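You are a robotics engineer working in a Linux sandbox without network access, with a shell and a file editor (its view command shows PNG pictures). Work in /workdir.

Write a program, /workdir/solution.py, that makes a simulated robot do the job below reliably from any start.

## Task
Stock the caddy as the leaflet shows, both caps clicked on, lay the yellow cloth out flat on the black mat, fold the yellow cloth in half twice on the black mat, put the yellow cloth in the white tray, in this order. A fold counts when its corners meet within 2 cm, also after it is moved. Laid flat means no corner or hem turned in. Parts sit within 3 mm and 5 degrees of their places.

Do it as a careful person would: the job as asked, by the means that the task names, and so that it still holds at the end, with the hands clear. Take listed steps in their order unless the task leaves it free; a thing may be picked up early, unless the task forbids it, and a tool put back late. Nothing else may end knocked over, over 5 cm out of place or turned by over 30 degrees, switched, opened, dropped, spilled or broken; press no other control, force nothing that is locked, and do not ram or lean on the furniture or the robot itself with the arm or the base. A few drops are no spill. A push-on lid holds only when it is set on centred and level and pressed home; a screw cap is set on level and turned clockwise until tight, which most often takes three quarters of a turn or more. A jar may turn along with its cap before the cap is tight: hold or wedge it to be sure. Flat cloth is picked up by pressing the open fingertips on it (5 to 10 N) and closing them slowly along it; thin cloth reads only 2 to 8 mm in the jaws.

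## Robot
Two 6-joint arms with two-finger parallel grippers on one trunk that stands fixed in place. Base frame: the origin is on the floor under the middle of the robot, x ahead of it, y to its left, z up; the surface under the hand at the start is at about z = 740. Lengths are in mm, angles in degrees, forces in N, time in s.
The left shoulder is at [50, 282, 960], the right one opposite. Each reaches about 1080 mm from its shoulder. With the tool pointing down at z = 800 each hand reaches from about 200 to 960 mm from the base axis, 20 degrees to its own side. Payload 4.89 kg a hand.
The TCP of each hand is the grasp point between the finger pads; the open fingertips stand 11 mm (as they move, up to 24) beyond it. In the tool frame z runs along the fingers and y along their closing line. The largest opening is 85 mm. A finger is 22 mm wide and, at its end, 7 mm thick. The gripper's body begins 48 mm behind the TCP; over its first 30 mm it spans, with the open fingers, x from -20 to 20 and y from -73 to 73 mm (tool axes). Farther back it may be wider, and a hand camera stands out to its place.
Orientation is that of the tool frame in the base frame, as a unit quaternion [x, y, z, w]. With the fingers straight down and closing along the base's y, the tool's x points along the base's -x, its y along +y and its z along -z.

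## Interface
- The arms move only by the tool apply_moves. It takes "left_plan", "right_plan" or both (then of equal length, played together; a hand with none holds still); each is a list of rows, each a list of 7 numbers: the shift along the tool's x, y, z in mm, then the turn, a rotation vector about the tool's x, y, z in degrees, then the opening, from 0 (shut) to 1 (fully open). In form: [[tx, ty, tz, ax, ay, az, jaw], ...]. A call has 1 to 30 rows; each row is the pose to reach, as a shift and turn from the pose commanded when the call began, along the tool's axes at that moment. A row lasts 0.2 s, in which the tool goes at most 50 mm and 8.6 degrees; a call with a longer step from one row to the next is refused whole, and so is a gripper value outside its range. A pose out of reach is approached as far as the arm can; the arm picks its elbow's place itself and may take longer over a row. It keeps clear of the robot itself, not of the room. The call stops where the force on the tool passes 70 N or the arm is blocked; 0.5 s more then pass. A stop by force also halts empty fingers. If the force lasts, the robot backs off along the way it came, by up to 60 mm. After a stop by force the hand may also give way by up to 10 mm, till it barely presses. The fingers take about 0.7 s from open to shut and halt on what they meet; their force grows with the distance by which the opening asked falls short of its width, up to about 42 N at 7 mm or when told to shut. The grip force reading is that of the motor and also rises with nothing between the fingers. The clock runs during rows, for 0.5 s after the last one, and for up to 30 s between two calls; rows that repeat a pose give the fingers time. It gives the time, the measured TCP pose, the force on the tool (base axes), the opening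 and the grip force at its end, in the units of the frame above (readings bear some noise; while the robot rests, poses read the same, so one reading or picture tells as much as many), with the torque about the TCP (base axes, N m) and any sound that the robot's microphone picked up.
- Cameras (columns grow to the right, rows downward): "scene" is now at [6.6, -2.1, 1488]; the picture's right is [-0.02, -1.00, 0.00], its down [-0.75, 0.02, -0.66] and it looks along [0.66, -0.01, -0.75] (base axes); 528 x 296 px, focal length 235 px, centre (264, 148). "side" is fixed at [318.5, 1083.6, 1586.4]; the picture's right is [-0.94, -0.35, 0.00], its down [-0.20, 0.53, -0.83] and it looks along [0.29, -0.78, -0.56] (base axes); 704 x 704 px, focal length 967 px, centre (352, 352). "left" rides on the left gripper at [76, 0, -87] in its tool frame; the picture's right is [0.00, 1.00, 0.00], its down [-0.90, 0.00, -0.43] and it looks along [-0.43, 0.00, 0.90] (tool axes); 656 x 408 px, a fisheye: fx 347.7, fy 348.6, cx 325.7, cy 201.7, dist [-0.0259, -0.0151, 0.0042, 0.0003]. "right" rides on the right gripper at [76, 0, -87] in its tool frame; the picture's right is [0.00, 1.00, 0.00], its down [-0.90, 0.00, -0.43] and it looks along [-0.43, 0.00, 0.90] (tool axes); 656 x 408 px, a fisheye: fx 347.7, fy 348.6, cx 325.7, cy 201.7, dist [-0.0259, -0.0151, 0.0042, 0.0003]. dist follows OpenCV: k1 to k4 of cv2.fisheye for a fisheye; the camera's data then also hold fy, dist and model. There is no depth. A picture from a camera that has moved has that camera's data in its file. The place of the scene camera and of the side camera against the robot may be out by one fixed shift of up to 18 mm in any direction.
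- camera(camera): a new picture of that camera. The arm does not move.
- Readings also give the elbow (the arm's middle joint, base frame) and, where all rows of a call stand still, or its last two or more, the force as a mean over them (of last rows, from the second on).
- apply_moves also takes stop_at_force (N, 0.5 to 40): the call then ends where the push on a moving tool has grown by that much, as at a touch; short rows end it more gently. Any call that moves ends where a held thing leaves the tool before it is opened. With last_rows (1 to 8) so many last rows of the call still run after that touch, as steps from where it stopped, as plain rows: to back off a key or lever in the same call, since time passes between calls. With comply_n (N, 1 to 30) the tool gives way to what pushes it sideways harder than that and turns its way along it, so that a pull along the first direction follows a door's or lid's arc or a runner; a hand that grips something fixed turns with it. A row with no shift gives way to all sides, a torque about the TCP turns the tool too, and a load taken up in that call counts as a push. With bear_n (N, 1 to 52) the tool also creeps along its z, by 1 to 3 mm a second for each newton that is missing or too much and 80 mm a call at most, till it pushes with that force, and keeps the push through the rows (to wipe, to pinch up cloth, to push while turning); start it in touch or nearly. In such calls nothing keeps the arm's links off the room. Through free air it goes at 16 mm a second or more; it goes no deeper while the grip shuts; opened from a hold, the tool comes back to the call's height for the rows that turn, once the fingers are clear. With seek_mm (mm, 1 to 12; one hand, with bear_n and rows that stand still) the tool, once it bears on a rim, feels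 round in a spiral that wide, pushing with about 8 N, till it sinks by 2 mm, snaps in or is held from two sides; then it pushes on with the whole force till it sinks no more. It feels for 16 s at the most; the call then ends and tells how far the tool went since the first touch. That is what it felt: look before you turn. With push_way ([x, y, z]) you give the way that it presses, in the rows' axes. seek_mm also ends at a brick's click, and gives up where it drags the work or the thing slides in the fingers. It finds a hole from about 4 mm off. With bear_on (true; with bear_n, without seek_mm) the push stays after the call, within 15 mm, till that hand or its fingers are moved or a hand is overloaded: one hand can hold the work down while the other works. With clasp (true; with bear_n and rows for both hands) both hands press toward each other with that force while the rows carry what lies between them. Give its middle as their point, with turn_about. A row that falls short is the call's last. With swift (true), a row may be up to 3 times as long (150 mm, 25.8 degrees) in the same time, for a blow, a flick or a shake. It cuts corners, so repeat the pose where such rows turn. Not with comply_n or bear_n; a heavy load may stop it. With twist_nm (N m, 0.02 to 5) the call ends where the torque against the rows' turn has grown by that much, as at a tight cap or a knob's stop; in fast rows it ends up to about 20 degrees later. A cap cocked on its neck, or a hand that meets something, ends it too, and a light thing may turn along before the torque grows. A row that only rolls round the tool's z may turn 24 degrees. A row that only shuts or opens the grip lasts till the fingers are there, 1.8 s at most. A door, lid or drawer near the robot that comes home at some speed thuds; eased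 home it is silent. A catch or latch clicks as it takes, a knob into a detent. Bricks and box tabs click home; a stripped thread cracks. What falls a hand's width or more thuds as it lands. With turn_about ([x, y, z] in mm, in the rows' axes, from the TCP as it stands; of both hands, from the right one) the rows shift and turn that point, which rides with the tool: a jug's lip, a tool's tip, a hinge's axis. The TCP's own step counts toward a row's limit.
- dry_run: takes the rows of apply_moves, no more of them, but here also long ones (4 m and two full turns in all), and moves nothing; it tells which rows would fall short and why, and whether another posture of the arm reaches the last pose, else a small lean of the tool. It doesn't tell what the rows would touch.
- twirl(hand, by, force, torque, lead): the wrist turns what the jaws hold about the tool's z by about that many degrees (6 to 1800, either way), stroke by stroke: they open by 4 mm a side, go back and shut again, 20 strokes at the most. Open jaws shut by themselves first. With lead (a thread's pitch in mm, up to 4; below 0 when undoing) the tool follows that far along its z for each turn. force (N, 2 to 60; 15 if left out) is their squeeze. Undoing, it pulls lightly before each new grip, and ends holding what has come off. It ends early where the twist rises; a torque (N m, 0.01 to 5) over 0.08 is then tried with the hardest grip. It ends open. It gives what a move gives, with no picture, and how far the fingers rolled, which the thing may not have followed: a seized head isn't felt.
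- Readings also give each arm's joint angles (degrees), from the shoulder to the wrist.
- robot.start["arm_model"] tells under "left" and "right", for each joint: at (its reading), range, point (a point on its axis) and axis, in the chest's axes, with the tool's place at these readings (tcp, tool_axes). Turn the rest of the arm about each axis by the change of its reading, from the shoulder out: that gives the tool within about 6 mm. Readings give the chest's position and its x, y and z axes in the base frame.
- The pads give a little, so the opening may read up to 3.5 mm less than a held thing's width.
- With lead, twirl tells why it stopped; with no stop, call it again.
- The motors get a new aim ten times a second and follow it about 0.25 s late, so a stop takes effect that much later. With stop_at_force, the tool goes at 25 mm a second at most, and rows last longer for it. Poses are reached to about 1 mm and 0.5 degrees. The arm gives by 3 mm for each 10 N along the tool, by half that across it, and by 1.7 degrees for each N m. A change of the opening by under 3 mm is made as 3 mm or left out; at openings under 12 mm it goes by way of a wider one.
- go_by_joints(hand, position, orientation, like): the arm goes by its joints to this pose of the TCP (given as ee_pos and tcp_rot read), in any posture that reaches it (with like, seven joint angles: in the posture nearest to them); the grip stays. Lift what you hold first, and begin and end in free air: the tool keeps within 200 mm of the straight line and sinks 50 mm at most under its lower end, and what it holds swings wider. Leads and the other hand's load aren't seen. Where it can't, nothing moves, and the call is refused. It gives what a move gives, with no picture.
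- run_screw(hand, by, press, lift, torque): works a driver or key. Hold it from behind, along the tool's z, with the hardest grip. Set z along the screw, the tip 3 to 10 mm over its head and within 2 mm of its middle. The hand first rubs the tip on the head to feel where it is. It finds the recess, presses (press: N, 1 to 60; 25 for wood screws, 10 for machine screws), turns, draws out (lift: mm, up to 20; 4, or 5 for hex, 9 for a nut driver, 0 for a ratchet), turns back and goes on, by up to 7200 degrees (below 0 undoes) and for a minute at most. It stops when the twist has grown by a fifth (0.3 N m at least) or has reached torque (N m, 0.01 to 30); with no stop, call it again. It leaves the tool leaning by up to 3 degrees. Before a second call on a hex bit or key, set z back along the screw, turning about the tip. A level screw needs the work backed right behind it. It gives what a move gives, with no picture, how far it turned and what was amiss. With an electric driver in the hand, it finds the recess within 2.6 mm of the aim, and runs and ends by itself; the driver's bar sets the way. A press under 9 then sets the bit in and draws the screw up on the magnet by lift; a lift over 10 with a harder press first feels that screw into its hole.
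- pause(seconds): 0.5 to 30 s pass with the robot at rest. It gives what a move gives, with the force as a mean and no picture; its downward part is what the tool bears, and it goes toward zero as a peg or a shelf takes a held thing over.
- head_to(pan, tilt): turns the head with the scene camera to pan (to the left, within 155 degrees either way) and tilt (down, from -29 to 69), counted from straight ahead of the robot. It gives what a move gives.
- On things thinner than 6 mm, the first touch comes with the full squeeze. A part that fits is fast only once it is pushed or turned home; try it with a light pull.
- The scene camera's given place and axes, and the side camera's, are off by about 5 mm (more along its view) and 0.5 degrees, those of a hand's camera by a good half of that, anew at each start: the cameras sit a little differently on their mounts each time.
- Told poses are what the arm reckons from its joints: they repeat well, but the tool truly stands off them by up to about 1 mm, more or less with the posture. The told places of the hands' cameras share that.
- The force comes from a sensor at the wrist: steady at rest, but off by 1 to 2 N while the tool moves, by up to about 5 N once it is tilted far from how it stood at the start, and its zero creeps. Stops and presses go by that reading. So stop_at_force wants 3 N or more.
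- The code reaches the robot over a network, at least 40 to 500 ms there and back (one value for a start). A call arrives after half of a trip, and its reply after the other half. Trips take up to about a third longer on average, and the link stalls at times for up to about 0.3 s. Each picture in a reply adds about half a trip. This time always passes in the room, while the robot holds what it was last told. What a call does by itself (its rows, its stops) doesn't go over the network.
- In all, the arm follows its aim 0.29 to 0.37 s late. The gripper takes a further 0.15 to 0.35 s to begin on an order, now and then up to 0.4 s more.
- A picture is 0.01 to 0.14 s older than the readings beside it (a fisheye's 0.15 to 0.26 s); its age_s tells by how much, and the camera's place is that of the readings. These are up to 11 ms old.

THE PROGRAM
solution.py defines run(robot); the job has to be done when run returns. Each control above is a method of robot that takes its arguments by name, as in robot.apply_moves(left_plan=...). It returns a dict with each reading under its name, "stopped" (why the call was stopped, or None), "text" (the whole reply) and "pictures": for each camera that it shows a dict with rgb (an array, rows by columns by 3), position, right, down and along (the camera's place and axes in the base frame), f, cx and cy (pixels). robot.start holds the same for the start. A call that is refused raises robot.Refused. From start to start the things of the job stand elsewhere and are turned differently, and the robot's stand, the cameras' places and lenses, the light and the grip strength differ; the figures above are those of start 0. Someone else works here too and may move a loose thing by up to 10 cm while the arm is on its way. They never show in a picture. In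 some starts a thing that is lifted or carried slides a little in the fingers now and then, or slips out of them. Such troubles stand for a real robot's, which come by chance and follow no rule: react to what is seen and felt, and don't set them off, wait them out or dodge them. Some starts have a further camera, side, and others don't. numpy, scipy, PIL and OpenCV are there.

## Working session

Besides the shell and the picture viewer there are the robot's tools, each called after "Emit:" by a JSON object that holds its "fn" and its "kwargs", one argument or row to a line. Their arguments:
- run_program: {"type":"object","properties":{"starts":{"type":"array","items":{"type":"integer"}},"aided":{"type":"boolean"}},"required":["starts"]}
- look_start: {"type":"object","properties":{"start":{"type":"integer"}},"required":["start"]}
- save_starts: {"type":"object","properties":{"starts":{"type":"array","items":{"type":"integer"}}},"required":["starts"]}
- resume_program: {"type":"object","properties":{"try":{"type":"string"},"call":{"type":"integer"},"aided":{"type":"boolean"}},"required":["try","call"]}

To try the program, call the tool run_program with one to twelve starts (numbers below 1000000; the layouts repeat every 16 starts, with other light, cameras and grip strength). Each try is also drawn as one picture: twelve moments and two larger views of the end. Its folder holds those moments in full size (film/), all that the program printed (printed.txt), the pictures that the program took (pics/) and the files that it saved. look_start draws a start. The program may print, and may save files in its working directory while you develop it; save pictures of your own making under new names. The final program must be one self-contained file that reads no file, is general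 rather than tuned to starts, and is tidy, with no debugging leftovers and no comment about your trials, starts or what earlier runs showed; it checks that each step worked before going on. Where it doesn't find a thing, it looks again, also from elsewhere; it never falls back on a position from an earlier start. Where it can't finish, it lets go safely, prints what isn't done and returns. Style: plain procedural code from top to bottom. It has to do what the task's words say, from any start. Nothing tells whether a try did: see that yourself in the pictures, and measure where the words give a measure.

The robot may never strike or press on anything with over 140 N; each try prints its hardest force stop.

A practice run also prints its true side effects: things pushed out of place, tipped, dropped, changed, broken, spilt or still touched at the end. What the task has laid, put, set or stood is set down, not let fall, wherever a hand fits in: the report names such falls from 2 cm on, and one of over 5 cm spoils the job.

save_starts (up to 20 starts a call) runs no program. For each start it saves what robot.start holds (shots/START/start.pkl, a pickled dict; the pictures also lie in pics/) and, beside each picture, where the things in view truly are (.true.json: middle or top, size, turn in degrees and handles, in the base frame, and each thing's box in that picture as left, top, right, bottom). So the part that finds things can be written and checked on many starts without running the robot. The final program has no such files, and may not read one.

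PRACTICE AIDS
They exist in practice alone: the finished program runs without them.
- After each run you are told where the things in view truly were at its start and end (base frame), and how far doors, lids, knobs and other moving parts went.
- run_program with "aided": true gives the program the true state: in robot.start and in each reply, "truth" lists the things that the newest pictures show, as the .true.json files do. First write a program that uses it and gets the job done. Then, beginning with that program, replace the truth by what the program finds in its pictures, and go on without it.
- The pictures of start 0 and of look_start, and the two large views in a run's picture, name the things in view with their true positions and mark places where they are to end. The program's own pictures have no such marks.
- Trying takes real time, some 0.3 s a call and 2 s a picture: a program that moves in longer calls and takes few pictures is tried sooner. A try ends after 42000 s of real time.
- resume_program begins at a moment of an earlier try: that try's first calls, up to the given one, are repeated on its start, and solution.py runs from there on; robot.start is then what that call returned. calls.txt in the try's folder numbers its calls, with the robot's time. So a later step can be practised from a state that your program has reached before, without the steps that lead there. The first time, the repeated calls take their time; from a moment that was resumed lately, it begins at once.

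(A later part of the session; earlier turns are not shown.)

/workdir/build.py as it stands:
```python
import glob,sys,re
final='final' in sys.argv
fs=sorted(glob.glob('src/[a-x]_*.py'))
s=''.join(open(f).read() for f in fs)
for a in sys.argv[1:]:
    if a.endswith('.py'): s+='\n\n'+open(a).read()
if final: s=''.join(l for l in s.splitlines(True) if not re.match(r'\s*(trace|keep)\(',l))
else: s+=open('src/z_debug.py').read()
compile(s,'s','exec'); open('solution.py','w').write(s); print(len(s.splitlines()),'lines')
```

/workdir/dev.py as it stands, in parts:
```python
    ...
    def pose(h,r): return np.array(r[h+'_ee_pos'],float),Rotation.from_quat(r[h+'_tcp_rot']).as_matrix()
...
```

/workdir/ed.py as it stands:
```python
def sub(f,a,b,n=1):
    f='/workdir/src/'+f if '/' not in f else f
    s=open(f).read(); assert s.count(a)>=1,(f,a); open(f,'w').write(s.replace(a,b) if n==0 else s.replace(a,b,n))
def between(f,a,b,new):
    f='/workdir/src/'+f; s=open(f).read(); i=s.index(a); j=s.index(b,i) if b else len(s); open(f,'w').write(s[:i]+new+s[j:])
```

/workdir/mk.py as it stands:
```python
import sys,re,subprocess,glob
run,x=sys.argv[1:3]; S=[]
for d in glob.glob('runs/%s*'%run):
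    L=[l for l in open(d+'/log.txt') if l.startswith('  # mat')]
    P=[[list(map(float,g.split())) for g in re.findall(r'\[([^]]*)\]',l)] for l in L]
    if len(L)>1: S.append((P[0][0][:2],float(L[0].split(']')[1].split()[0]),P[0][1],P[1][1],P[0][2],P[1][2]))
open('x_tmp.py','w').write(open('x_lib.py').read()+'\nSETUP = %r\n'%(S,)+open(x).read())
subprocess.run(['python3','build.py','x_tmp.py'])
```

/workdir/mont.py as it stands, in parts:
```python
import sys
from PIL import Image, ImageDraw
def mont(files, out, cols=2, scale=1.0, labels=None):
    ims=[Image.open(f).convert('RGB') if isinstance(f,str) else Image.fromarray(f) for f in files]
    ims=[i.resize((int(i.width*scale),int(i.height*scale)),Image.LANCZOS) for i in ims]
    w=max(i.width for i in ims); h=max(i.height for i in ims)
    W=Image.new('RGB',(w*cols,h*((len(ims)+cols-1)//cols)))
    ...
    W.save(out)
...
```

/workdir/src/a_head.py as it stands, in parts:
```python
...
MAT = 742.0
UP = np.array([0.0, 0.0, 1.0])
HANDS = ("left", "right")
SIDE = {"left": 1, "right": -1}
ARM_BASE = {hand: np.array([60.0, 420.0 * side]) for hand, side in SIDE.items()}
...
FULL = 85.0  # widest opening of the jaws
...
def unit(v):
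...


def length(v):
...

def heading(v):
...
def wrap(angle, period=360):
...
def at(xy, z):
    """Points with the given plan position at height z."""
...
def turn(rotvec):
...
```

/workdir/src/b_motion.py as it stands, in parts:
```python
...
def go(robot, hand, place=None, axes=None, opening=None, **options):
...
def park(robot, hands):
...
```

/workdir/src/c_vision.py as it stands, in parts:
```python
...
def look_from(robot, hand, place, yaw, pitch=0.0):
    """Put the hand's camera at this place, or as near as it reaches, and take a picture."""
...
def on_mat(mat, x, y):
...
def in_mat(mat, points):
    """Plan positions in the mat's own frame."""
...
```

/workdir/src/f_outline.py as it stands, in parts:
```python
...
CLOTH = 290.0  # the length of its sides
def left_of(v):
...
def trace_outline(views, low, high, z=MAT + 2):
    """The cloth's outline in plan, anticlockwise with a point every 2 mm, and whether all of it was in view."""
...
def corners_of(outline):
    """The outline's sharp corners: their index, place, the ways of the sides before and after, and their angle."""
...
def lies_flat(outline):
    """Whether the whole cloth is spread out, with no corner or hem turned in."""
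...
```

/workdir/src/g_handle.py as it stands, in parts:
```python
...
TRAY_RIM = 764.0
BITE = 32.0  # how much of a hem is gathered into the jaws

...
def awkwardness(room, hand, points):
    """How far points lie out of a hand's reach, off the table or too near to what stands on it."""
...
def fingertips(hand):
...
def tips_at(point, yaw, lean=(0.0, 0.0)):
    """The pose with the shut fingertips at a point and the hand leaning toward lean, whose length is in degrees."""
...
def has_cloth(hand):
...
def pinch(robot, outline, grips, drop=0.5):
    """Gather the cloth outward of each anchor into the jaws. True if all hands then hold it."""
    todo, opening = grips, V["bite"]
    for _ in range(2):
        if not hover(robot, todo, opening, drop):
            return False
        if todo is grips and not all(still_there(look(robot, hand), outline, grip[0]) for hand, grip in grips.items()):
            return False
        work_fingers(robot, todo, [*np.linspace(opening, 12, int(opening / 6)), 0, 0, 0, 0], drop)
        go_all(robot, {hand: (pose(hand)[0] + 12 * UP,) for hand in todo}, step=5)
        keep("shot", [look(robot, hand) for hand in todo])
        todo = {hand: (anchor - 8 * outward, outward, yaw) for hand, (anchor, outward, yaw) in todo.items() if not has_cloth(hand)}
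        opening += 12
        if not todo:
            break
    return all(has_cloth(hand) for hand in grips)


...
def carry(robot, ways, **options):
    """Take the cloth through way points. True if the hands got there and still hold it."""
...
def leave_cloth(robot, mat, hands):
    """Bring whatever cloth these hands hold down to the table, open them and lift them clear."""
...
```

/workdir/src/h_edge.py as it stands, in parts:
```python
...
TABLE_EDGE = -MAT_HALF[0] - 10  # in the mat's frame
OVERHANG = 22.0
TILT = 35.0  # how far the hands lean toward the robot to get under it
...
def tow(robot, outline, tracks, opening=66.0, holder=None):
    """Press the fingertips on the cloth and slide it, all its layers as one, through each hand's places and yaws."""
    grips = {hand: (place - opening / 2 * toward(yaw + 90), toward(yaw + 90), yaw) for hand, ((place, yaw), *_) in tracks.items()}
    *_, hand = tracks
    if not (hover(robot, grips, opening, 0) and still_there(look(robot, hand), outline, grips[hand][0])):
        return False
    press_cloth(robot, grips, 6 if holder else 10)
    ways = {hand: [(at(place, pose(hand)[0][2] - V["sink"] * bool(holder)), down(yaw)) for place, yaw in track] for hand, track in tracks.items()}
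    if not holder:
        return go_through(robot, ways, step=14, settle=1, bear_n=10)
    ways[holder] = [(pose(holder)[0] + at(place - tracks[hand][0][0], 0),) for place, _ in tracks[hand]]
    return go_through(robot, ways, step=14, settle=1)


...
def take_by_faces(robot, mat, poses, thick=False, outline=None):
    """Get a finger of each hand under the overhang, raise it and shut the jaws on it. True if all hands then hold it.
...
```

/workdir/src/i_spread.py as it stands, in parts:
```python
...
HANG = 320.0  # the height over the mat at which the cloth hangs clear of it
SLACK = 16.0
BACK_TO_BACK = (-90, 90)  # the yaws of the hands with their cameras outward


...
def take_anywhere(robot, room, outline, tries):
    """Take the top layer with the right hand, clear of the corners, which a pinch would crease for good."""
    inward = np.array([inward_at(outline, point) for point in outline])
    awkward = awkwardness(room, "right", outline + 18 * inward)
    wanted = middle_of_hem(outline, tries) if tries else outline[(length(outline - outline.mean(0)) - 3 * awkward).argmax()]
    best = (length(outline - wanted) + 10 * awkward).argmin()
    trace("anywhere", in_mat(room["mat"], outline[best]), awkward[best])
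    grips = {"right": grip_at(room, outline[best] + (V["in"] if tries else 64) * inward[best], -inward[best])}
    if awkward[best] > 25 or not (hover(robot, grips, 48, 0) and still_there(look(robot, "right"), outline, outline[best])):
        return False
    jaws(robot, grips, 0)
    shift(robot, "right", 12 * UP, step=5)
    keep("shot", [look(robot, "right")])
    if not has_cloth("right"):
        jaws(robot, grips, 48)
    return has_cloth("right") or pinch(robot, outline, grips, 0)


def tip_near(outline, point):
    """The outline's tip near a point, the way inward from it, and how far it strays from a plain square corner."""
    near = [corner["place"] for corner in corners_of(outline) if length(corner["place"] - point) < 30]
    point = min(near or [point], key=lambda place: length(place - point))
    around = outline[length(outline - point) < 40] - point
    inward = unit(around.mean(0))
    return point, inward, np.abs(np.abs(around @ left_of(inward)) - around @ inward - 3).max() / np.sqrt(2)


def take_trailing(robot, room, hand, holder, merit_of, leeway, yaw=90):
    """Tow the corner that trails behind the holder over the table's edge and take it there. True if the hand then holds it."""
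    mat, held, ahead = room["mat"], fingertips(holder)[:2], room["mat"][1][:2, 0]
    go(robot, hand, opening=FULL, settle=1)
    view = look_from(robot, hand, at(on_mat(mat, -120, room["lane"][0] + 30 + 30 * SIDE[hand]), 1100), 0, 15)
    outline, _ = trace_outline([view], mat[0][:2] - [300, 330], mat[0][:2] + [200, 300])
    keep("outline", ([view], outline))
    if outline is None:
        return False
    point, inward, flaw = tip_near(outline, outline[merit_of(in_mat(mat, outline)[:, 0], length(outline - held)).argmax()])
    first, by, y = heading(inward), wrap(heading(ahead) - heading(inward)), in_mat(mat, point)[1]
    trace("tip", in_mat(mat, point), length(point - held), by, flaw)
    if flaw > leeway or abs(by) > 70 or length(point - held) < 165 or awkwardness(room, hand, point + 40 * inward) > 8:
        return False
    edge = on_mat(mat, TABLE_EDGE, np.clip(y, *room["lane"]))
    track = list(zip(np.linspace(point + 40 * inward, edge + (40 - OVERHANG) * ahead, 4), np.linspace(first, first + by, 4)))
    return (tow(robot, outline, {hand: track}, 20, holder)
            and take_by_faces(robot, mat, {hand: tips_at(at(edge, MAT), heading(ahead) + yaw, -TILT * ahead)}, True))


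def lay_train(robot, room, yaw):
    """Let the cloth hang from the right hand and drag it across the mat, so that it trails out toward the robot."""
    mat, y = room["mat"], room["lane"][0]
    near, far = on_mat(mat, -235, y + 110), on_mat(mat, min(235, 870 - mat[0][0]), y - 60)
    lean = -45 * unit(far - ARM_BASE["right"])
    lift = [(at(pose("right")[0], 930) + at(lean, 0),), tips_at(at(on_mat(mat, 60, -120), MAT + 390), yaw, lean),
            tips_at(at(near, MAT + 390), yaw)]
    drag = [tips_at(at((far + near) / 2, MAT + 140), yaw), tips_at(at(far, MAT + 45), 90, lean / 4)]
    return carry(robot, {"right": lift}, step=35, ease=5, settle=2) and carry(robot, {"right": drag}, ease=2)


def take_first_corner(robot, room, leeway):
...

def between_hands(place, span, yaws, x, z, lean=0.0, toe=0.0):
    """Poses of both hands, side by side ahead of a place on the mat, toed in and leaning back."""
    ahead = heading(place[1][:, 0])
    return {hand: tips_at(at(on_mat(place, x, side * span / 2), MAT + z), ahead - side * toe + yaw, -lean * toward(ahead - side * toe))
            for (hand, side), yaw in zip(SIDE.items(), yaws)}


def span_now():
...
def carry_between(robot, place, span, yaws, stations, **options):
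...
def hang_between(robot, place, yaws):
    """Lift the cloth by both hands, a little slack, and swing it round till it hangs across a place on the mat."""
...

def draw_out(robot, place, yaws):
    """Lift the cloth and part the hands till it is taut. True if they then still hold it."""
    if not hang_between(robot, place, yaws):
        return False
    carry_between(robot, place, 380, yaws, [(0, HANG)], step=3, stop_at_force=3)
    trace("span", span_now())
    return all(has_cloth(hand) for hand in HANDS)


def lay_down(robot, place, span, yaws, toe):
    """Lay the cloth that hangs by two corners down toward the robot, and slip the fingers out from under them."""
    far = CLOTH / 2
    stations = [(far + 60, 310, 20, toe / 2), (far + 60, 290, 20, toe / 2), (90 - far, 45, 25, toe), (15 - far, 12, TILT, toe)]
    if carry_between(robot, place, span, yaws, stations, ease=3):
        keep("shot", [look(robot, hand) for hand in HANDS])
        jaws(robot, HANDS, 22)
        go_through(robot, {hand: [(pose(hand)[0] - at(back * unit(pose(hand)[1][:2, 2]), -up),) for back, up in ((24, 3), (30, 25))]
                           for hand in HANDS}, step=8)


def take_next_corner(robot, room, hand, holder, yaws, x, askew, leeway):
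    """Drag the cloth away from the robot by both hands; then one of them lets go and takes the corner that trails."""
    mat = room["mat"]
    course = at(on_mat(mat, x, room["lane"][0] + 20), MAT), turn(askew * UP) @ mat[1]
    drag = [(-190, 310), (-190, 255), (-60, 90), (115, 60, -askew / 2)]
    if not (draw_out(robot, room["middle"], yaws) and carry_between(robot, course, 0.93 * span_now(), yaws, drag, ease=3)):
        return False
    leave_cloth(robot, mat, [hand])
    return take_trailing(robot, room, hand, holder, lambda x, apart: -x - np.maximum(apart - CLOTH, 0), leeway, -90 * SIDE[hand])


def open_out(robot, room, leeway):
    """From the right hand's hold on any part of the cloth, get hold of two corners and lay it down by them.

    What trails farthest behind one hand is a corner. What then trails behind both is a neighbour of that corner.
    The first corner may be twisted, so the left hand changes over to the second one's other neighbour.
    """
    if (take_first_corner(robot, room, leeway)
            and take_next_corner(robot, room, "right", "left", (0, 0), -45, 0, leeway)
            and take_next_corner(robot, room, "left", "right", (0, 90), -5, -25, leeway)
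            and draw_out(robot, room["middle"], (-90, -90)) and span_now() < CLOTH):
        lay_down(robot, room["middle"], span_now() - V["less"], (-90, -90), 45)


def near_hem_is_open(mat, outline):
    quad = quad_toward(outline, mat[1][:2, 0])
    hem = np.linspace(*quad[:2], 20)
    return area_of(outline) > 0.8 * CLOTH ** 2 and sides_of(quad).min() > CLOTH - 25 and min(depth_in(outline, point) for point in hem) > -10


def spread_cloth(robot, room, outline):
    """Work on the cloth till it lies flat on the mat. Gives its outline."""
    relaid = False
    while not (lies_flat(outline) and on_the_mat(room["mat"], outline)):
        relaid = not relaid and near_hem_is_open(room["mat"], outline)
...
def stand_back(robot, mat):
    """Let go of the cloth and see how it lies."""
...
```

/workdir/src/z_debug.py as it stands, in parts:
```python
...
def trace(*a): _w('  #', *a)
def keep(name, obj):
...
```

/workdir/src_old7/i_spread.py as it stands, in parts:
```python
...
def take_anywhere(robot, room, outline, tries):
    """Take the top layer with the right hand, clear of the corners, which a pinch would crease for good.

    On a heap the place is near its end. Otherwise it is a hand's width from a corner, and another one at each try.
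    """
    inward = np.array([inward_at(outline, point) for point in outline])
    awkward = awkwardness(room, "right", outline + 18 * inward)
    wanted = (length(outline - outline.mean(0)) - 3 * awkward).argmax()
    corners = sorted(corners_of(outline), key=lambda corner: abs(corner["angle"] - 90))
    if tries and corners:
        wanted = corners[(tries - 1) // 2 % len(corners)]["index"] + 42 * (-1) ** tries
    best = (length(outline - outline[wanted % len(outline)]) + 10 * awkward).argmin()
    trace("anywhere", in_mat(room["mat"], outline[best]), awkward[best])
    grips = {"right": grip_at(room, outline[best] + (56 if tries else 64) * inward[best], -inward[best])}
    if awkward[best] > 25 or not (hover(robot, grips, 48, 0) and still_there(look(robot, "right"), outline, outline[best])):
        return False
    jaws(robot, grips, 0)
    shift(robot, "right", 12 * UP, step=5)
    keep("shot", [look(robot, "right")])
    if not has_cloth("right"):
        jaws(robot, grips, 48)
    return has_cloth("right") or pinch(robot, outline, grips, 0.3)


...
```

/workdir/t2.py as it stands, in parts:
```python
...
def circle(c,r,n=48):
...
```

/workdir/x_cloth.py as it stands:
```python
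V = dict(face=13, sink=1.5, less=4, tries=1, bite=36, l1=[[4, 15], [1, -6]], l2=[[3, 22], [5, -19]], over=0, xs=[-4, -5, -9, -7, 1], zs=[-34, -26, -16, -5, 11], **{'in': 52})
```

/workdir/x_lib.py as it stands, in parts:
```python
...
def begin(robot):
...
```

```bash
cd /workdir && rm -rf src_old8 && cp -r src src_old8 && cat ed.py && python3 - <<'E'
from ed import *
between('i_spread.py','def tip_near','def between_hands','''def tip_near(outline, point):
    """The outline's tip near a point, the way inward from it, and how far it strays from a plain square corner."""
    near = [corner["place"] for corner in corners_of(outline) if length(corner["place"] - point) < 30]
    point = min(near or [point], key=lambda place: length(place - point))
    around = outline[length(outline - point) < 40] - point
    inward = unit(around.mean(0))
    return point, inward, np.abs(np.abs(around @ left_of(inward)) - around @ inward - 3).max() / np.sqrt(2)


def farthest_tip(outline, held, ahead):
    return tip_near(outline, outline[length(outline - held).argmax()])


def hindmost_tip(outline, held, ahead):
    return tip_near(outline, outline[(outline @ ahead + np.maximum(length(outline - held) - CLOTH, 0)).argmin()])


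def hem_by_tip(outline, held, ahead):
    """A point on the straighter hem beside the farthest tip, the way inward from it, and how far that hem bends."""
    first, hems = length(outline - farthest_tip(outline, held, ahead)[0]).argmin(), []
    for way in (-1, 1):
        hem = outline[(first + way * np.arange(3, 54)) % len(outline)]
        inward = way * left_of(unit(hem[-1] - hem[0]))
        hems.append((hem[-11], inward, np.abs((hem - hem[0]) @ inward).max()))
    return min(hems, key=lambda hem: hem[2] - 5 * hem[1] @ ahead)


def take_trailing(robot, room, hand, holder, find, leeway, yaw):
    """Tow a spot that trails behind the holder over the table's edge and take it there. True if the hand then holds it."""
    mat, held, ahead = room["mat"], fingertips(holder)[:2], room["mat"][1][:2, 0]
    go(robot, hand, opening=FULL, settle=1)
    view = look_from(robot, hand, at(on_mat(mat, -120, room["lane"][0] + 30 + 30 * SIDE[hand]), 1100), 0, 15)
    outline, _ = trace_outline([view], mat[0][:2] - [300, 330], mat[0][:2] + [200, 300])
    keep("outline", ([view], outline))
    if outline is None:
        return False
    point, inward, flaw = find(outline, held, ahead)
    first, by, y = heading(inward), wrap(heading(ahead) - heading(inward)), in_mat(mat, point)[1]
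    trace("tip", in_mat(mat, point), length(point - held), by, flaw)
    if flaw > leeway or abs(by) > 70 or length(point - held) < 165 or awkwardness(room, hand, point + 40 * inward) > 8:
        return False
    edge = on_mat(mat, TABLE_EDGE, np.clip(y, *room["lane"]))
    track = list(zip(np.linspace(point + 40 * inward, edge + (40 - OVERHANG) * ahead, 4), np.linspace(first, first + by, 4)))
    return (tow(robot, outline, {hand: track}, 20, holder)
            and take_by_faces(robot, mat, {hand: tips_at(at(edge, MAT), heading(ahead) + yaw, -TILT * ahead)}, True))


def lay_train(robot, room, hand, yaw, x):
    """Let the cloth hang from one hand and drag it across the mat as far as x, so that it trails out toward the robot."""
    mat, y, side = room["mat"], room["lane"][0] + 26, SIDE[hand]
    near, far = on_mat(mat, -235, y - 85 * side), on_mat(mat, min(x, 870 - mat[0][0]), y + 85 * side)
    lean = -45 * unit(far - ARM_BASE[hand])
    lift = [(at(pose(hand)[0], 930) + at(lean, 0),), tips_at(at(on_mat(mat, 60, y + 76 * side), MAT + 390), -side * yaw, lean),
            tips_at(at(near, MAT + 390), -side * yaw)]
    drag = [tips_at(at((far + near) / 2, MAT + 140), -side * yaw), tips_at(at(far, MAT + 45), -side * 90, lean / 4)]
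    return carry(robot, {hand: lift}, step=35, ease=5, settle=2) and carry(robot, {hand: drag}, ease=2)


def take_from_train(robot, room, hand, holder, find, leeway):
    """With the cloth in the holder alone, get a hold for the other hand at its far end. True if that worked."""
    for yaw, x in ((30, 235), (120, 165), (-30, 235), (160, 130), (75, 235)):
        leave_cloth(robot, room["mat"], [hand])
        park(robot, [hand])
        if not lay_train(robot, room, holder, yaw, x):
            break
        if take_trailing(robot, room, hand, holder, find, leeway, 90):
            return True
    return False


''')
between('i_spread.py','def take_next_corner','def near_hem_is_open','''def take_next_corner(robot, room, hand, holder, yaws, x, askew, leeway):
    """Drag the cloth away from the robot by both hands; then one of them lets go and takes the corner that trails.

    Behind hands that hold the ends of a diagonal two corners trail as one, so the hand then only lets go.
    """
    mat = room["mat"]
    course = at(on_mat(mat, x, room["lane"][0] + 20), MAT), turn(askew * UP) @ mat[1]
    drag = [(-190, 310), (-190, 255), (-60, 90), (115, 60, -askew / 2)]
    span = draw_out(robot, room["middle"], yaws)
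    dragged = span and carry_between(robot, course, 0.93 * span, yaws, drag, ease=3)
    leave_cloth(robot, mat, [hand])
    return dragged and span < DIAGONAL and take_trailing(robot, room, hand, holder, hindmost_tip, leeway, -90 * SIDE[hand])


def open_out(robot, room, leeway):
    """From the right hand's hold on any part of the cloth, get hold of two corners and lay it down by them.

    What trails farthest behind one hand is a corner. What then trails behind both is a neighbour of that corner.
    The first corner may be twisted, so the left hand changes over to the second one's other neighbour.
    After a miss it goes on from the hold that is left.
    """
    for leeway in leeway + np.arange(5):
        if not has_cloth("left") and not (has_cloth("right") and take_from_train(robot, room, "left", "right", farthest_tip, leeway)):
            return
        if not has_cloth("right") and not take_from_train(robot, room, "right", "left", hem_by_tip, leeway):
            return
        if (take_next_corner(robot, room, "right", "left", (0, 0), -45, 0, leeway)
                and take_next_corner(robot, room, "left", "right", (0, 90), -5, -25, leeway)
                and 0 < draw_out(robot, room["middle"], (-90, -90)) < CLOTH):
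            lay_down(robot, room["middle"], span_now() - 4, (-90, -90), 45)
            return


''')
between('i_spread.py','def draw_out','def lay_down','''def draw_out(robot, place, yaws):
    """Lift the cloth and part the hands till it is taut. Gives how far apart they are then, or 0 if one has lost it."""
    if not hang_between(robot, place, yaws):
        return 0
    carry_between(robot, place, DIAGONAL + 12, yaws, [(0, HANG)], step=3, stop_at_force=3)
    trace("span", span_now())
    return span_now() * all(has_cloth(hand) for hand in HANDS)


''')
sub('i_spread.py','SLACK = 16.0\n','SLACK = 16.0\nDIAGONAL = 368.0  # hands that can be farther apart than this hold opposite corners\n')
sub('i_spread.py','(V["in"] if tries else 64)','(56 if tries else 64)')
sub('i_spread.py','pinch(robot, outline, grips, 0)','pinch(robot, outline, grips, 0.3)')
sub('g_handle.py','V["bite"]','BITE')
sub('g_handle.py','BITE = 32.0  # how much of a hem is gathered into the jaws','BITE = 42.0  # how much cloth a pinch gathers into the jaws')
sub('h_edge.py','V["sink"]','1.5')
E
grep -n "def " src/i_spread.py; cat x_e4.py; ls runs | tail -5; for s in 227 228 236; do grep -n "DO open" -B3 runs/088_start$s/log.txt | head -4 | cut -c1-100; done
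```

```text
def sub(f,a,b,n=1):
    f='/workdir/src/'+f if '/' not in f else f
    s=open(f).read(); assert s.count(a)>=1,(f,a); open(f,'w').write(s.replace(a,b) if n==0 else s.replace(a,b,n))
def between(f,a,b,new):
    f='/workdir/src/'+f; s=open(f).read(); i=s.index(a); j=s.index(b,i) if b else len(s); open(f,'w').write(s[:i]+new+s[j:])
11:def inward_at(outline, point):
16:def middle_of_hem(outline, tries):
24:def take_anywhere(robot, room, outline, tries):
42:def tip_near(outline, point):
51:def farthest_tip(outline, held, ahead):
55:def hindmost_tip(outline, held, ahead):
59:def hem_by_tip(outline, held, ahead):
69:def take_trailing(robot, room, hand, holder, find, leeway, yaw):
89:def lay_train(robot, room, hand, yaw, x):
100:def take_from_train(robot, room, hand, holder, find, leeway):
112:def between_hands(place, span, yaws, x, z, lean=0.0, toe=0.0):
119:def span_now():
123:def carry_between(robot, place, span, yaws, stations, **options):
127:def hang_between(robot, place, yaws):
141:def draw_out(robot, place, yaws):
150:def lay_down(robot, place, span, yaws, toe):
161:def take_next_corner(robot, room, hand, holder, yaws, x, askew, leeway):
175:def open_out(robot, room, leeway):
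194:def near_hem_is_open(mat, outline):
200:def spread_cloth(robot, room, outline):
220:def stand_back(robot, mat):
def run(robot):
    room = begin(robot)
    outline = see_cloth(robot, room["mat"]); trace("DO open")
    if take_anywhere(robot, room, outline, V["tries"]):
        open_out(robot, room, 8)
    lies_flat(stand_back(robot, room["mat"]))
106_start235
107_start232
108_start227
109_start228
110_start225
271-173 CAM right fold_and_put_away/see_cloth
272-  # outline 2 True 0.21 [  54.42 -484.63] [ 265.96 -350.91]
273-  # TRUE [[884, -367, 741], [1001, -331, 742], [897, -388, 775], [792, -400, 741]] 0.21 795.00 C
274:  # DO open
242-153 CAM right fold_and_put_away/see_cloth
243-  # outline 3 True 0.22 [ 100.8  -434.17] [ 341.6  -322.38]
244-  # TRUE [[835, -335, 741], [942, -280, 742], [858, -372, 768], [723, -353, 741]] 0.22 795.00 CE
245:  # DO open
244-154 CAM right fold_and_put_away/see_cloth
245-  # outline 3 True 0.16 [  90.53 -376.04] [ 287.3  -266.36]
246-  # TRUE [[810, -275, 741], [918, -250, 742], [744, -300, 756], [725, -297, 741]] 0.17 803.00 CE
247:  # DO open
```

```bash
cd /workdir && python3 - <<'E'
from ed import *
sub('i_spread.py','''    dragged = span and carry_between(robot, course, 0.93 * span, yaws, drag, ease=3)
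    leave_cloth(robot, mat, [hand])
    return dragged and span''','''    if not (span and carry_between(robot, course, 0.93 * span, yaws, drag, ease=3)):
        return False
    leave_cloth(robot, mat, [hand])
    return span''')
E
cat > x_e6.py <<'E'
def run(robot):
    room = begin(robot); trace("DO open")
    open_out(robot, room, 7)
    lies_flat(stand_back(robot, room["mat"]))
E
python3 mk.py 088 x_e6.py; for s in 236 228 227 225; do echo $s; awk '/^[0-9]/{n=$1} /# (span|tip)/{printf "%s:%s%s ", n, $2, int($NF)}' runs/088_start$s/log.txt | cut -c1-400; echo; done
```

```text
1826 lines
236
166:tip2 182:span394 203:tip13 209:tip16 216:tip8 223:tip21 244:tip4 260:span289 268:tip2 284:span253 292:tip2 308:span258 

228
165:tip2 171:tip16 178:tip5 195:span276 203:tip2 221:span392 251:tip14 257:tip12 264:tip12 271:tip10 293:tip9 299:tip7 322:tip10 329:tip18 351:tip3 368:span303 376:tip13 397:tip6 414:span358 422:tip11 442:tip3 459:span328 467:tip15 497:tip11 503:tip6 519:span228 527:tip13 570:tip2 577:tip11 594:span264 602:tip2 623:tip5 

227
185:tip11 191:tip2 207:span329 215:tip2 235:tip2 251:span314 259:tip2 275:span253 283:tip17 313:tip12 319:tip3 327:tip10 334:tip16 356:tip29 362:tip14 369:tip14 376:tip16 398:tip20 404:tip2 420:span311 428:tip3 444:span252 452:tip2 468:span260 

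225
193:tip2 209:span334 217:tip2 233:span252 241:tip2 257:span262 353:tip2 360:tip2 368:tip13 375:tip2 391:span234 399:tip2 415:span253 423:tip9 454:tip18 460:tip8 467:tip2 483:span317 491:tip13 522:tip7 538:span312 546:tip2 562:span260 570:tip10 601:tip3 623:tip2 639:span286 647:tip10 668:tip10 690:tip10 713:tip11 720:tip16 742:tip14 748:tip14 755:tip15 
```

Emit:
{"fn": "resume_program", "kwargs": {
  "try": "088_start236",
  "call": 182,
  "aided": true
}}

```text
start 236: the program ran to its end; ended at 508 s after 51 calls; force stops 0; side effects: none; picture: runs/111_start236/film.png
truly, at the start (base frame, mm): cleaning caddy middle [772.0, 423.0, 756.0], turned -150.0 degrees; screen spray middle [655.0, 368.0, 792.0], turned -106.0 degrees; dusting brush middle [443.0, 408.0, 787.0], turned 29.0 degrees; swab tube middle [428.0, 331.0, 773.0], turned -173.0 degrees; spray cap middle [544.0, 409.0, 754.0], turned -91.0 degrees; swab tube top middle [552.0, 459.0, 750.0], turned 160.0 degrees; yellow cloth middle [827.0, -258.0, 762.0], its own corners [[810.0, -275.0, 741.0], [918.0, -250.0, 742.0], [744.0, -300.0, 756.0], [725.0, -297.0, 741.0]], 17% lying open; black mat top [621.0, 53.0, 742.0], turned -87.0 degrees; white tray top [568.0, -315.0, 744.0], turned -87.0 degrees; white tray middle [568.0, -315.0, 752.0], turned -87.0 degrees; bit packet middle [647.0, -491.0, 748.0], turned -1.0 degrees; battery packet middle [527.0, -497.0, 748.0], turned 6.0 degrees; pick tin middle [742.0, -487.0, 748.0], turned -87.0 degrees
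truly, at the end (base frame, mm): cleaning caddy middle [772.0, 423.0, 756.0], turned -150.0 degrees; screen spray middle [812.0, 446.0, 797.0], turned -106.0 degrees; dusting brush middle [770.0, 422.0, 793.0], turned 29.0 degrees; swab tube middle [732.0, 399.0, 779.0], turned -172.0 degrees; spray cap middle [812.0, 446.0, 840.0], turned -116.0 degrees; swab tube top middle [732.0, 399.0, 813.0], turned 160.0 degrees; yellow cloth middle [676.0, 47.0, 747.0], its own corners [[854.0, 107.0, 780.0], [600.0, 133.0, 750.0], [488.0, 58.0, 743.0], [688.0, -103.0, 743.0]], 58% lying open; black mat top [621.0, 53.0, 742.0], turned -87.0 degrees; white tray top [568.0, -315.0, 744.0], turned -87.0 degrees; pick tin middle [742.0, -487.0, 748.0], turned -87.0 degrees; white tray middle [568.0, -315.0, 752.0], turned -87.0 degrees; bit packet middle [647.0, -491.0, 748.0], turned -1.0 degrees
truly, parts that move: teal kit box right front ear turns from 90 (shut) to 0 (open) degrees: -0 at the start, -0 to -0 on the way, -0 at the end; teal kit box inner wall turns from 90 (shut) to 0 (open) degrees: -0 at the start, -0 to -0 on the way, -0 at the end; teal kit box wall top turns from 90 (shut) to 0 (open) degrees: -0 at the start, -0 to -0 on the way, -0 at the end; teal kit box front wall turns from 90 (shut) to 0 (open) degrees: -0 at the start, -0 to -0 on the way, -0 at the end
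```

Emit:
{"fn": "resume_program", "kwargs": {
  "try": "088_start228",
  "call": 221,
  "aided": true
}}

```text
start 228: the program ran to its end; ended at 712 s after 98 calls; force stops 0; side effects: none; picture: runs/112_start228/film.png
truly, at the start (base frame, mm): cleaning caddy middle [605.0, 376.0, 756.0], turned -113.0 degrees; screen spray middle [434.0, 412.0, 792.0], turned 98.0 degrees; dusting brush middle [440.0, 339.0, 787.0], turned 55.0 degrees; swab tube middle [496.0, 359.0, 773.0], turned -36.0 degrees; spray cap middle [350.0, 437.0, 754.0], turned -151.0 degrees; swab tube top middle [504.0, 408.0, 750.0], turned -60.0 degrees; yellow cloth middle [838.0, -318.0, 760.0], its own corners [[835.0, -335.0, 741.0], [942.0, -280.0, 742.0], [858.0, -372.0, 768.0], [723.0, -353.0, 741.0]], 22% lying open; black mat top [584.0, 41.0, 742.0], turned -86.0 degrees; white tray top [540.0, -329.0, 744.0], turned -86.0 degrees; white tray middle [540.0, -329.0, 752.0], turned -86.0 degrees; battery packet middle [503.0, -512.0, 748.0], turned 7.0 degrees; bit packet middle [622.0, -503.0, 748.0], turned 0.0 degrees; leaflet middle [937.0, 81.0, 873.0], turned -85.0 degrees
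truly, at the end (base frame, mm): cleaning caddy middle [605.0, 376.0, 756.0], turned -113.0 degrees; screen spray middle [624.0, 419.0, 797.0], turned 97.0 degrees; dusting brush middle [604.0, 374.0, 793.0], turned 70.0 degrees; swab tube middle [586.0, 332.0, 779.0], turned -37.0 degrees; spray cap middle [624.0, 419.0, 840.0], turned -152.0 degrees; swab tube top middle [586.0, 332.0, 813.0], turned -60.0 degrees; yellow cloth middle [611.0, -17.0, 744.0], its own corners [[764.0, -160.0, 743.0], [482.0, -149.0, 753.0], [453.0, 120.0, 750.0], [746.0, 135.0, 743.0]], 98% lying open; black mat top [584.0, 41.0, 742.0], turned -86.0 degrees; white tray top [540.0, -329.0, 744.0], turned -86.0 degrees; leaflet middle [937.0, 81.0, 873.0], turned -85.0 degrees
truly, parts that move: teal kit box inner wall turns from 90 (shut) to 0 (open) degrees: -0 at the start, -0 to -0 on the way, -0 at the end; teal kit box right front ear turns from 90 (shut) to 0 (open) degrees: -0 at the start, -0 to -0 on the way, -0 at the end; teal kit box wall top turns from 90 (shut) to 0 (open) degrees: -0 at the start, -0 to -0 on the way, -0 at the end; teal kit box front wall turns from 90 (shut) to 0 (open) degrees: -0 at the start, -0 to -0 on the way, -0 at the end; teal kit box left front ear turns from 90 (shut) to 0 (open) degrees: -0 at the start, -0 to -0 on the way, -0 at the end
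```

Emit:
{"fn": "resume_program", "kwargs": {
  "try": "088_start227",
  "call": 215,
  "aided": true
}}

```text
start 227: the program ran to its end; ended at 592 s after 82 calls; force stops 0; side effects: none; picture: runs/113_start227/film.png
truly, at the start (base frame, mm): cleaning caddy middle [652.0, 300.0, 757.0], turned -166.0 degrees; screen spray middle [610.0, 388.0, 792.0], turned 44.0 degrees; dusting brush middle [839.0, 375.0, 787.0], turned -45.0 degrees; swab tube middle [518.0, 348.0, 773.0], turned -36.0 degrees; spray cap middle [454.0, 295.0, 754.0], turned -43.0 degrees; swab tube top middle [647.0, 449.0, 750.0], turned 175.0 degrees; yellow cloth middle [899.0, -352.0, 759.0], its own corners [[884.0, -367.0, 741.0], [1001.0, -331.0, 742.0], [897.0, -388.0, 775.0], [792.0, -400.0, 741.0]], 21% lying open; black mat top [683.0, 35.0, 742.0], turned -83.0 degrees; white tray top [658.0, -336.0, 744.0], turned -83.0 degrees; white tray middle [658.0, -336.0, 752.0], turned -83.0 degrees; battery packet middle [630.0, -520.0, 748.0], turned 10.0 degrees; bit packet middle [749.0, -506.0, 748.0], turned 3.0 degrees
truly, at the end (base frame, mm): cleaning caddy middle [653.0, 300.0, 757.0], turned -166.0 degrees; screen spray middle [699.0, 313.0, 799.0], turned 44.0 degrees; dusting brush middle [651.0, 301.0, 794.0], turned -45.0 degrees; swab tube middle [608.0, 289.0, 781.0], turned -34.0 degrees; spray cap middle [699.0, 315.0, 841.0], turned -38.0 degrees; swab tube top middle [608.0, 290.0, 814.0], turned 180.0 degrees; yellow cloth middle [633.0, -22.0, 744.0], its own corners [[797.0, -152.0, 743.0], [503.0, -177.0, 746.0], [466.0, 101.0, 746.0], [760.0, 139.0, 743.0]], 98% lying open; black mat top [683.0, 35.0, 742.0], turned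 -83.0 degrees; white tray top [658.0, -336.0, 744.0], turned -83.0 degrees; leaflet middle [1022.0, 154.0, 873.0], turned -81.0 degrees
truly, parts that move: teal kit box right front ear turns from 90 (shut) to 0 (open) degrees: -0 at the start, -0 to -0 on the way, -0 at the end; teal kit box inner wall turns from 90 (shut) to 0 (open) degrees: -0 at the start, -0 to -0 on the way, -0 at the end; teal kit box wall top turns from 90 (shut) to 0 (open) degrees: -0 at the start, -0 to -0 on the way, -0 at the end; teal kit box front wall turns from 90 (shut) to 0 (open) degrees: -0 at the start, -0 to -0 on the way, -0 at the end; teal kit box left front ear turns from 90 (shut) to 0 (open) degrees: -0 at the start, -0 to -0 on the way, -0 at the end
```

```bash
cd /workdir; for r in $(ls runs | tail -3 | cut -c1-3); do python3 summ.py $r; done; python3 ch.py 7 0.5 $(ls runs | tail -3)
```

```text
236 | open s380 t5 t5 t8 t5 t8 >57@51
228 | open s379 t8 t2 r3 s285 t4 r2 s250 t2 l2 s251 >98@98
227 | open t3 r4 s267 t2 r2 s247 t2 l2 s259 >98@82
```

View /workdir/v/a.png

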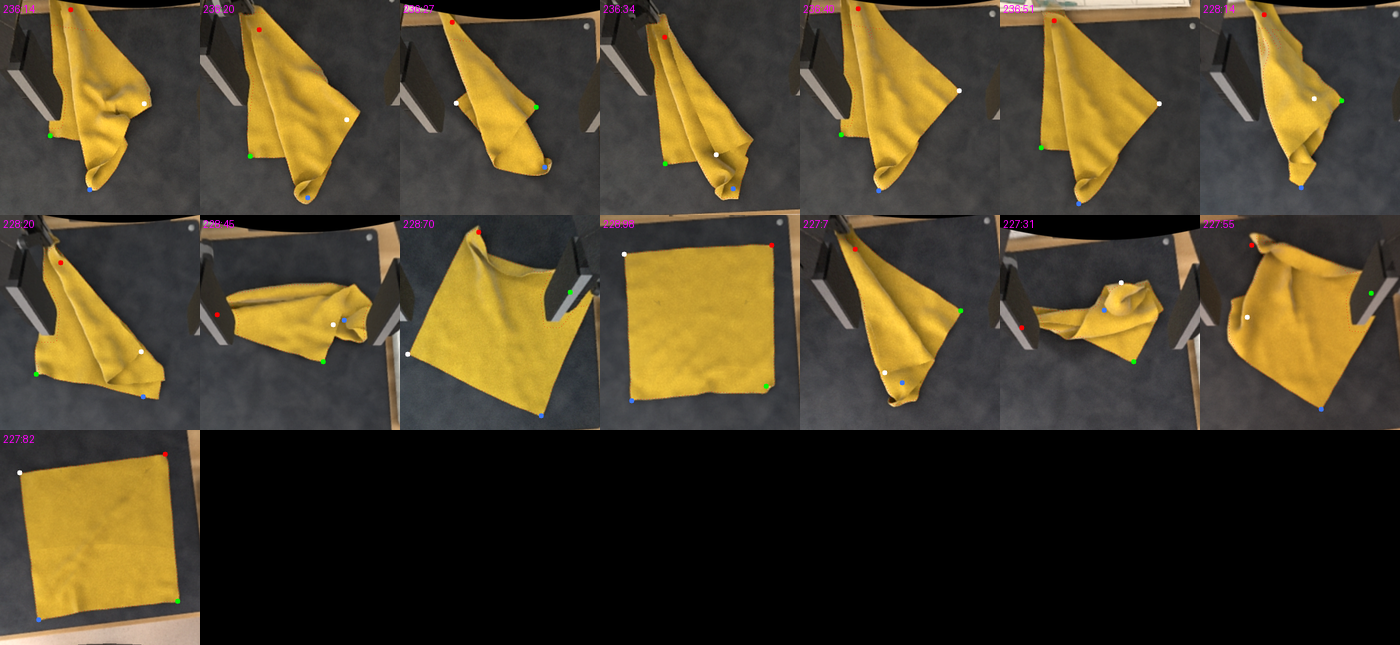

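```bash
cd /workdir && cat dev.py | head -40; grep "# tip" runs/111_start236/log.txt; grep -h "real time" runs/11[123]*/log.txt; ls runs/111_start236/pics | head -3
```

```text
import glob,pickle,sys
src=''.join(open(f).read() for f in sorted(glob.glob('/workdir/src/[a-x]_*.py')))
exec(compile(src,'sol','exec'))
np.set_printoptions(precision=2,suppress=True,linewidth=200)
from mont import mont
if 'pose' not in globals():
    def pose(h,r): return np.array(r[h+'_ee_pos'],float),Rotation.from_quat(r[h+'_tcp_rot']).as_matrix()
for h in HANDS: mount[h]=np.zeros(6)
def load(f,hand='left'):
    p,t,r=pickle.load(open(f,'rb'))[:3]; v=make_view(p,hand,r); v['T']={x['name']:x for x in t or []}; return v
def draw(v,P,s=2,box=None,col=(255,0,0)):
    im=cv2.resize((v['rgb']*(.6+.4*v['clear'][...,None])).astype(np.uint8),None,fx=s,fy=s,interpolation=cv2.INTER_CUBIC)
    U=project(v,P)*s+(s-1)/2
    for u in U: cv2.circle(im,tuple(np.round(u).astype(int)),1,col,-1)
    if box:
        c=np.clip(np.round((U.min(0)+U.max(0))/2).astype(int),box,np.array(im.shape[1::-1])-box); im=im[c[1]-box[1]:c[1]+box[1],c[0]-box[0]:c[0]+box[0]]
    return im
def trace(*a): print(*a)
def keep(*a): pass
def view(d,n):
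    f=glob.glob('/workdir/runs/%s/%03d_*.pkl'%(d,n))[0]; hand=f[:-4].split('_')[-1]
    p,t,r,m,ne=pickle.load(open(f,'rb')); mount.update(m); neutral.update(ne); note(r)
    num=lambda g:int(g.split('/')[-1].split('_')[0])
    k=sorted(glob.glob('/workdir/runs/%s/[0-9]*_%s.pkl'%(d,hand)),key=num).index(f)
    ps=[g for g in sorted(glob.glob('/workdir/runs/%s/pics/*_%s.png'%(d,hand)),key=num) if num(g)>0]
    k+=len(ps)-len(glob.glob('/workdir/runs/%s/[0-9]*_%s.pkl'%(d,hand)))
    p['rgb']=cv2.imread(ps[k])[...,::-1].copy()
    v=make_view(p,hand,r); v['T']={x['name']:x for x in t or []}; return v
  # tip [-45.16  24.27] 281.90 78.60 5.04
  # tip [-109.61   -9.75] 278.88 71.41 5.03
  # tip [-70.1  -60.12] 321.29 8.11 8.28
  # tip [-119.99 -117.52] 296.41 -76.44 5.41
  # tip [-75.52 -52.53] 325.50 -46.14 8.16
real time 383.50
real time 655.53
real time 552.62
221_scene.json
221_scene.png
235_right.json
```

```bash
cd /workdir && grep -n "hem_by_tip\|open_hem" src/*.py; python3 - <<'E'
from ed import *
if 'def hem_by_tip' in open('/workdir/src/i_spread.py').read():
    between('i_spread.py','def hem_by_tip','def take_trailing','''def open_hem(outline, held, ahead):
    """The straightest stretch that faces the robot, off the farthest tip: its middle, the way inward, and how far it bends."""
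    around = np.array([np.roll(outline, -k, 0) for k in range(-16, 17)])
    inward = left_of(unit(around[-1] - around[0]))
    bend = np.abs(((around - outline) * inward).sum(-1)).max(0)
    apart = length(outline - held)
    limits = [50 * (0.45 - inward @ ahead), 215 - apart, apart - 335, 70 - length(outline - outline[apart.argmax()])]
    flaw = bend + np.maximum(limits, 0).sum(0)
    best = (flaw - 2 * inward @ ahead).argmin()
    return outline[best], inward[best], flaw[best]


''')
    sub('i_spread.py','hem_by_tip','open_hem')
E
cat > t25.py <<'E'
import sys,re
from dev import *
import dev
ims=[];lab=[]
for a in sys.argv[1:]:
    d,ns=a.split(':')
    for n in map(int,ns.split(',')):
        v=view(d,n); T=v['T']; m=T['black mat']; mat=[np.array(m['top'],float),turn(UP*wrap(m['yaw'],90))]
        o,_=trace_outline([v],mat[0][:2]-[300,330],mat[0][:2]+[200,300])
        holder='left' if v['hand']=='right' else 'right'
        p,i,f=open_hem(o,fingertips(holder)[:2],mat[1][:2,0])
        c=(o.min(0)+o.max(0))/2; im=cv2.imread('runs/%s/o%03d.png'%(d,n))[...,::-1].copy()
        px=lambda p:(int(229-(p[1]-c[1])),int(229-(p[0]-c[0])))
        for k,q in enumerate(T['yellow cloth']['own_corners']): cv2.circle(im,px(q),5,(255,255,255),-1)
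        cv2.arrowedLine(im,px(p),px(p+40*i),(255,0,255),3)
        ims.append(im[15:-15,60:-60]); lab.append('%s:%d f%.1f'%(d[9:],n,f))
mont(ims,'v/a.png',8,0.5,lab)
E
python3 t25.py 111_start236:14,20,27,34,40 112_start228:14,20 113_start227:7
```

```text
src/i_spread.py:59:def hem_by_tip(outline, held, ahead):
src/i_spread.py:186:        if not has_cloth("right") and not take_from_train(robot, room, "right", "left", hem_by_tip, leeway):
```

View /workdir/v/a.png

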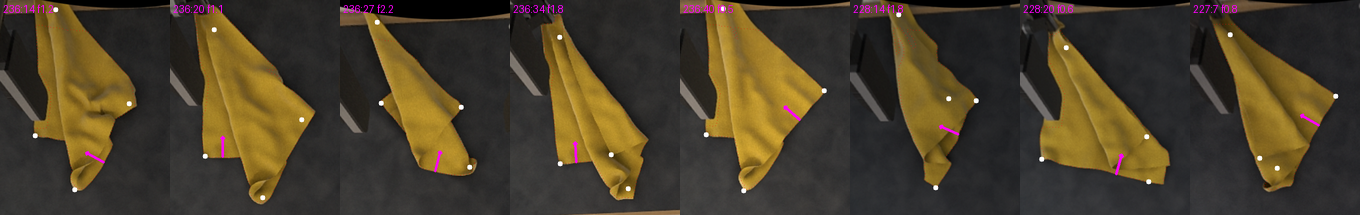

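```bash
cd /workdir && python3 - <<'E'
from ed import *
sub('i_spread.py','flaw = bend + np','flaw = 5 * bend + np')
sub('i_spread.py','''    for yaw, x in ((30, 235), (120, 165), (-30, 235), (160, 130), (75, 235)):''','''    for misses, (yaw, x) in enumerate(((30, 235), (120, 165), (-30, 235), (160, 130), (75, 235))):''')
sub('i_spread.py','holder, find, leeway, 90)','holder, find, leeway + misses, 90)')
E
python3 mk.py 088 x_e6.py
```

```text
1828 lines
```

Emit:
{"fn": "resume_program", "kwargs": {
  "try": "088_start236",
  "call": 182,
  "aided": true
}}

```text
start 236: the program ran to its end; ended at 599 s after 95 calls; force stops 0; side effects: none; picture: runs/114_start236/film.png
truly, at the start (base frame, mm): cleaning caddy middle [772.0, 423.0, 756.0], turned -150.0 degrees; screen spray middle [655.0, 368.0, 792.0], turned -106.0 degrees; dusting brush middle [443.0, 408.0, 787.0], turned 29.0 degrees; swab tube middle [428.0, 331.0, 773.0], turned -173.0 degrees; spray cap middle [544.0, 409.0, 754.0], turned -91.0 degrees; swab tube top middle [552.0, 459.0, 750.0], turned 160.0 degrees; yellow cloth middle [827.0, -258.0, 762.0], its own corners [[810.0, -275.0, 741.0], [918.0, -250.0, 742.0], [744.0, -300.0, 756.0], [725.0, -297.0, 741.0]], 17% lying open; black mat top [621.0, 53.0, 742.0], turned -87.0 degrees; white tray top [568.0, -315.0, 744.0], turned -87.0 degrees; white tray middle [568.0, -315.0, 752.0], turned -87.0 degrees; bit packet middle [647.0, -491.0, 748.0], turned -1.0 degrees; battery packet middle [527.0, -497.0, 748.0], turned 6.0 degrees; pick tin middle [742.0, -487.0, 748.0], turned -87.0 degrees
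truly, at the end (base frame, mm): cleaning caddy middle [772.0, 423.0, 756.0], turned -150.0 degrees; screen spray middle [812.0, 446.0, 797.0], turned -106.0 degrees; dusting brush middle [770.0, 422.0, 793.0], turned 29.0 degrees; swab tube middle [732.0, 399.0, 779.0], turned -172.0 degrees; spray cap middle [812.0, 446.0, 840.0], turned -116.0 degrees; swab tube top middle [732.0, 399.0, 813.0], turned 160.0 degrees; yellow cloth middle [620.0, -1.0, 744.0], its own corners [[775.0, -144.0, 743.0], [479.0, -148.0, 743.0], [467.0, 136.0, 743.0], [755.0, 146.0, 755.0]], 99% lying open; black mat top [621.0, 53.0, 742.0], turned -87.0 degrees; white tray top [568.0, -315.0, 744.0], turned -87.0 degrees; leaflet middle [972.0, 48.0, 873.0], turned -88.0 degrees
truly, parts that move: teal kit box right front ear turns from 90 (shut) to 0 (open) degrees: -0 at the start, -0 to -0 on the way, -0 at the end; teal kit box inner wall turns from 90 (shut) to 0 (open) degrees: -0 at the start, -0 to -0 on the way, -0 at the end; teal kit box wall top turns from 90 (shut) to 0 (open) degrees: -0 at the start, -0 to -0 on the way, -0 at the end; teal kit box front wall turns from 90 (shut) to 0 (open) degrees: -0 at the start, -0 to -0 on the way, -0 at the end
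```

```bash
cd /workdir; for r in $(ls runs | tail -1 | cut -c1-3); do python3 summ.py $r; done; python3 ch.py 7 0.5 $(ls runs | tail -1)
```

```text
236 | open s381 t9 t4 r3 s316 t4 r2 s252 t2 l2 s251 >99@95
```

```bash
cd /workdir && sed -i 's/^LIMIT = .*/LIMIT = 4200/' src/z_debug.py && python3 build.py x_cloth.py
```

```text
1793 lines
```

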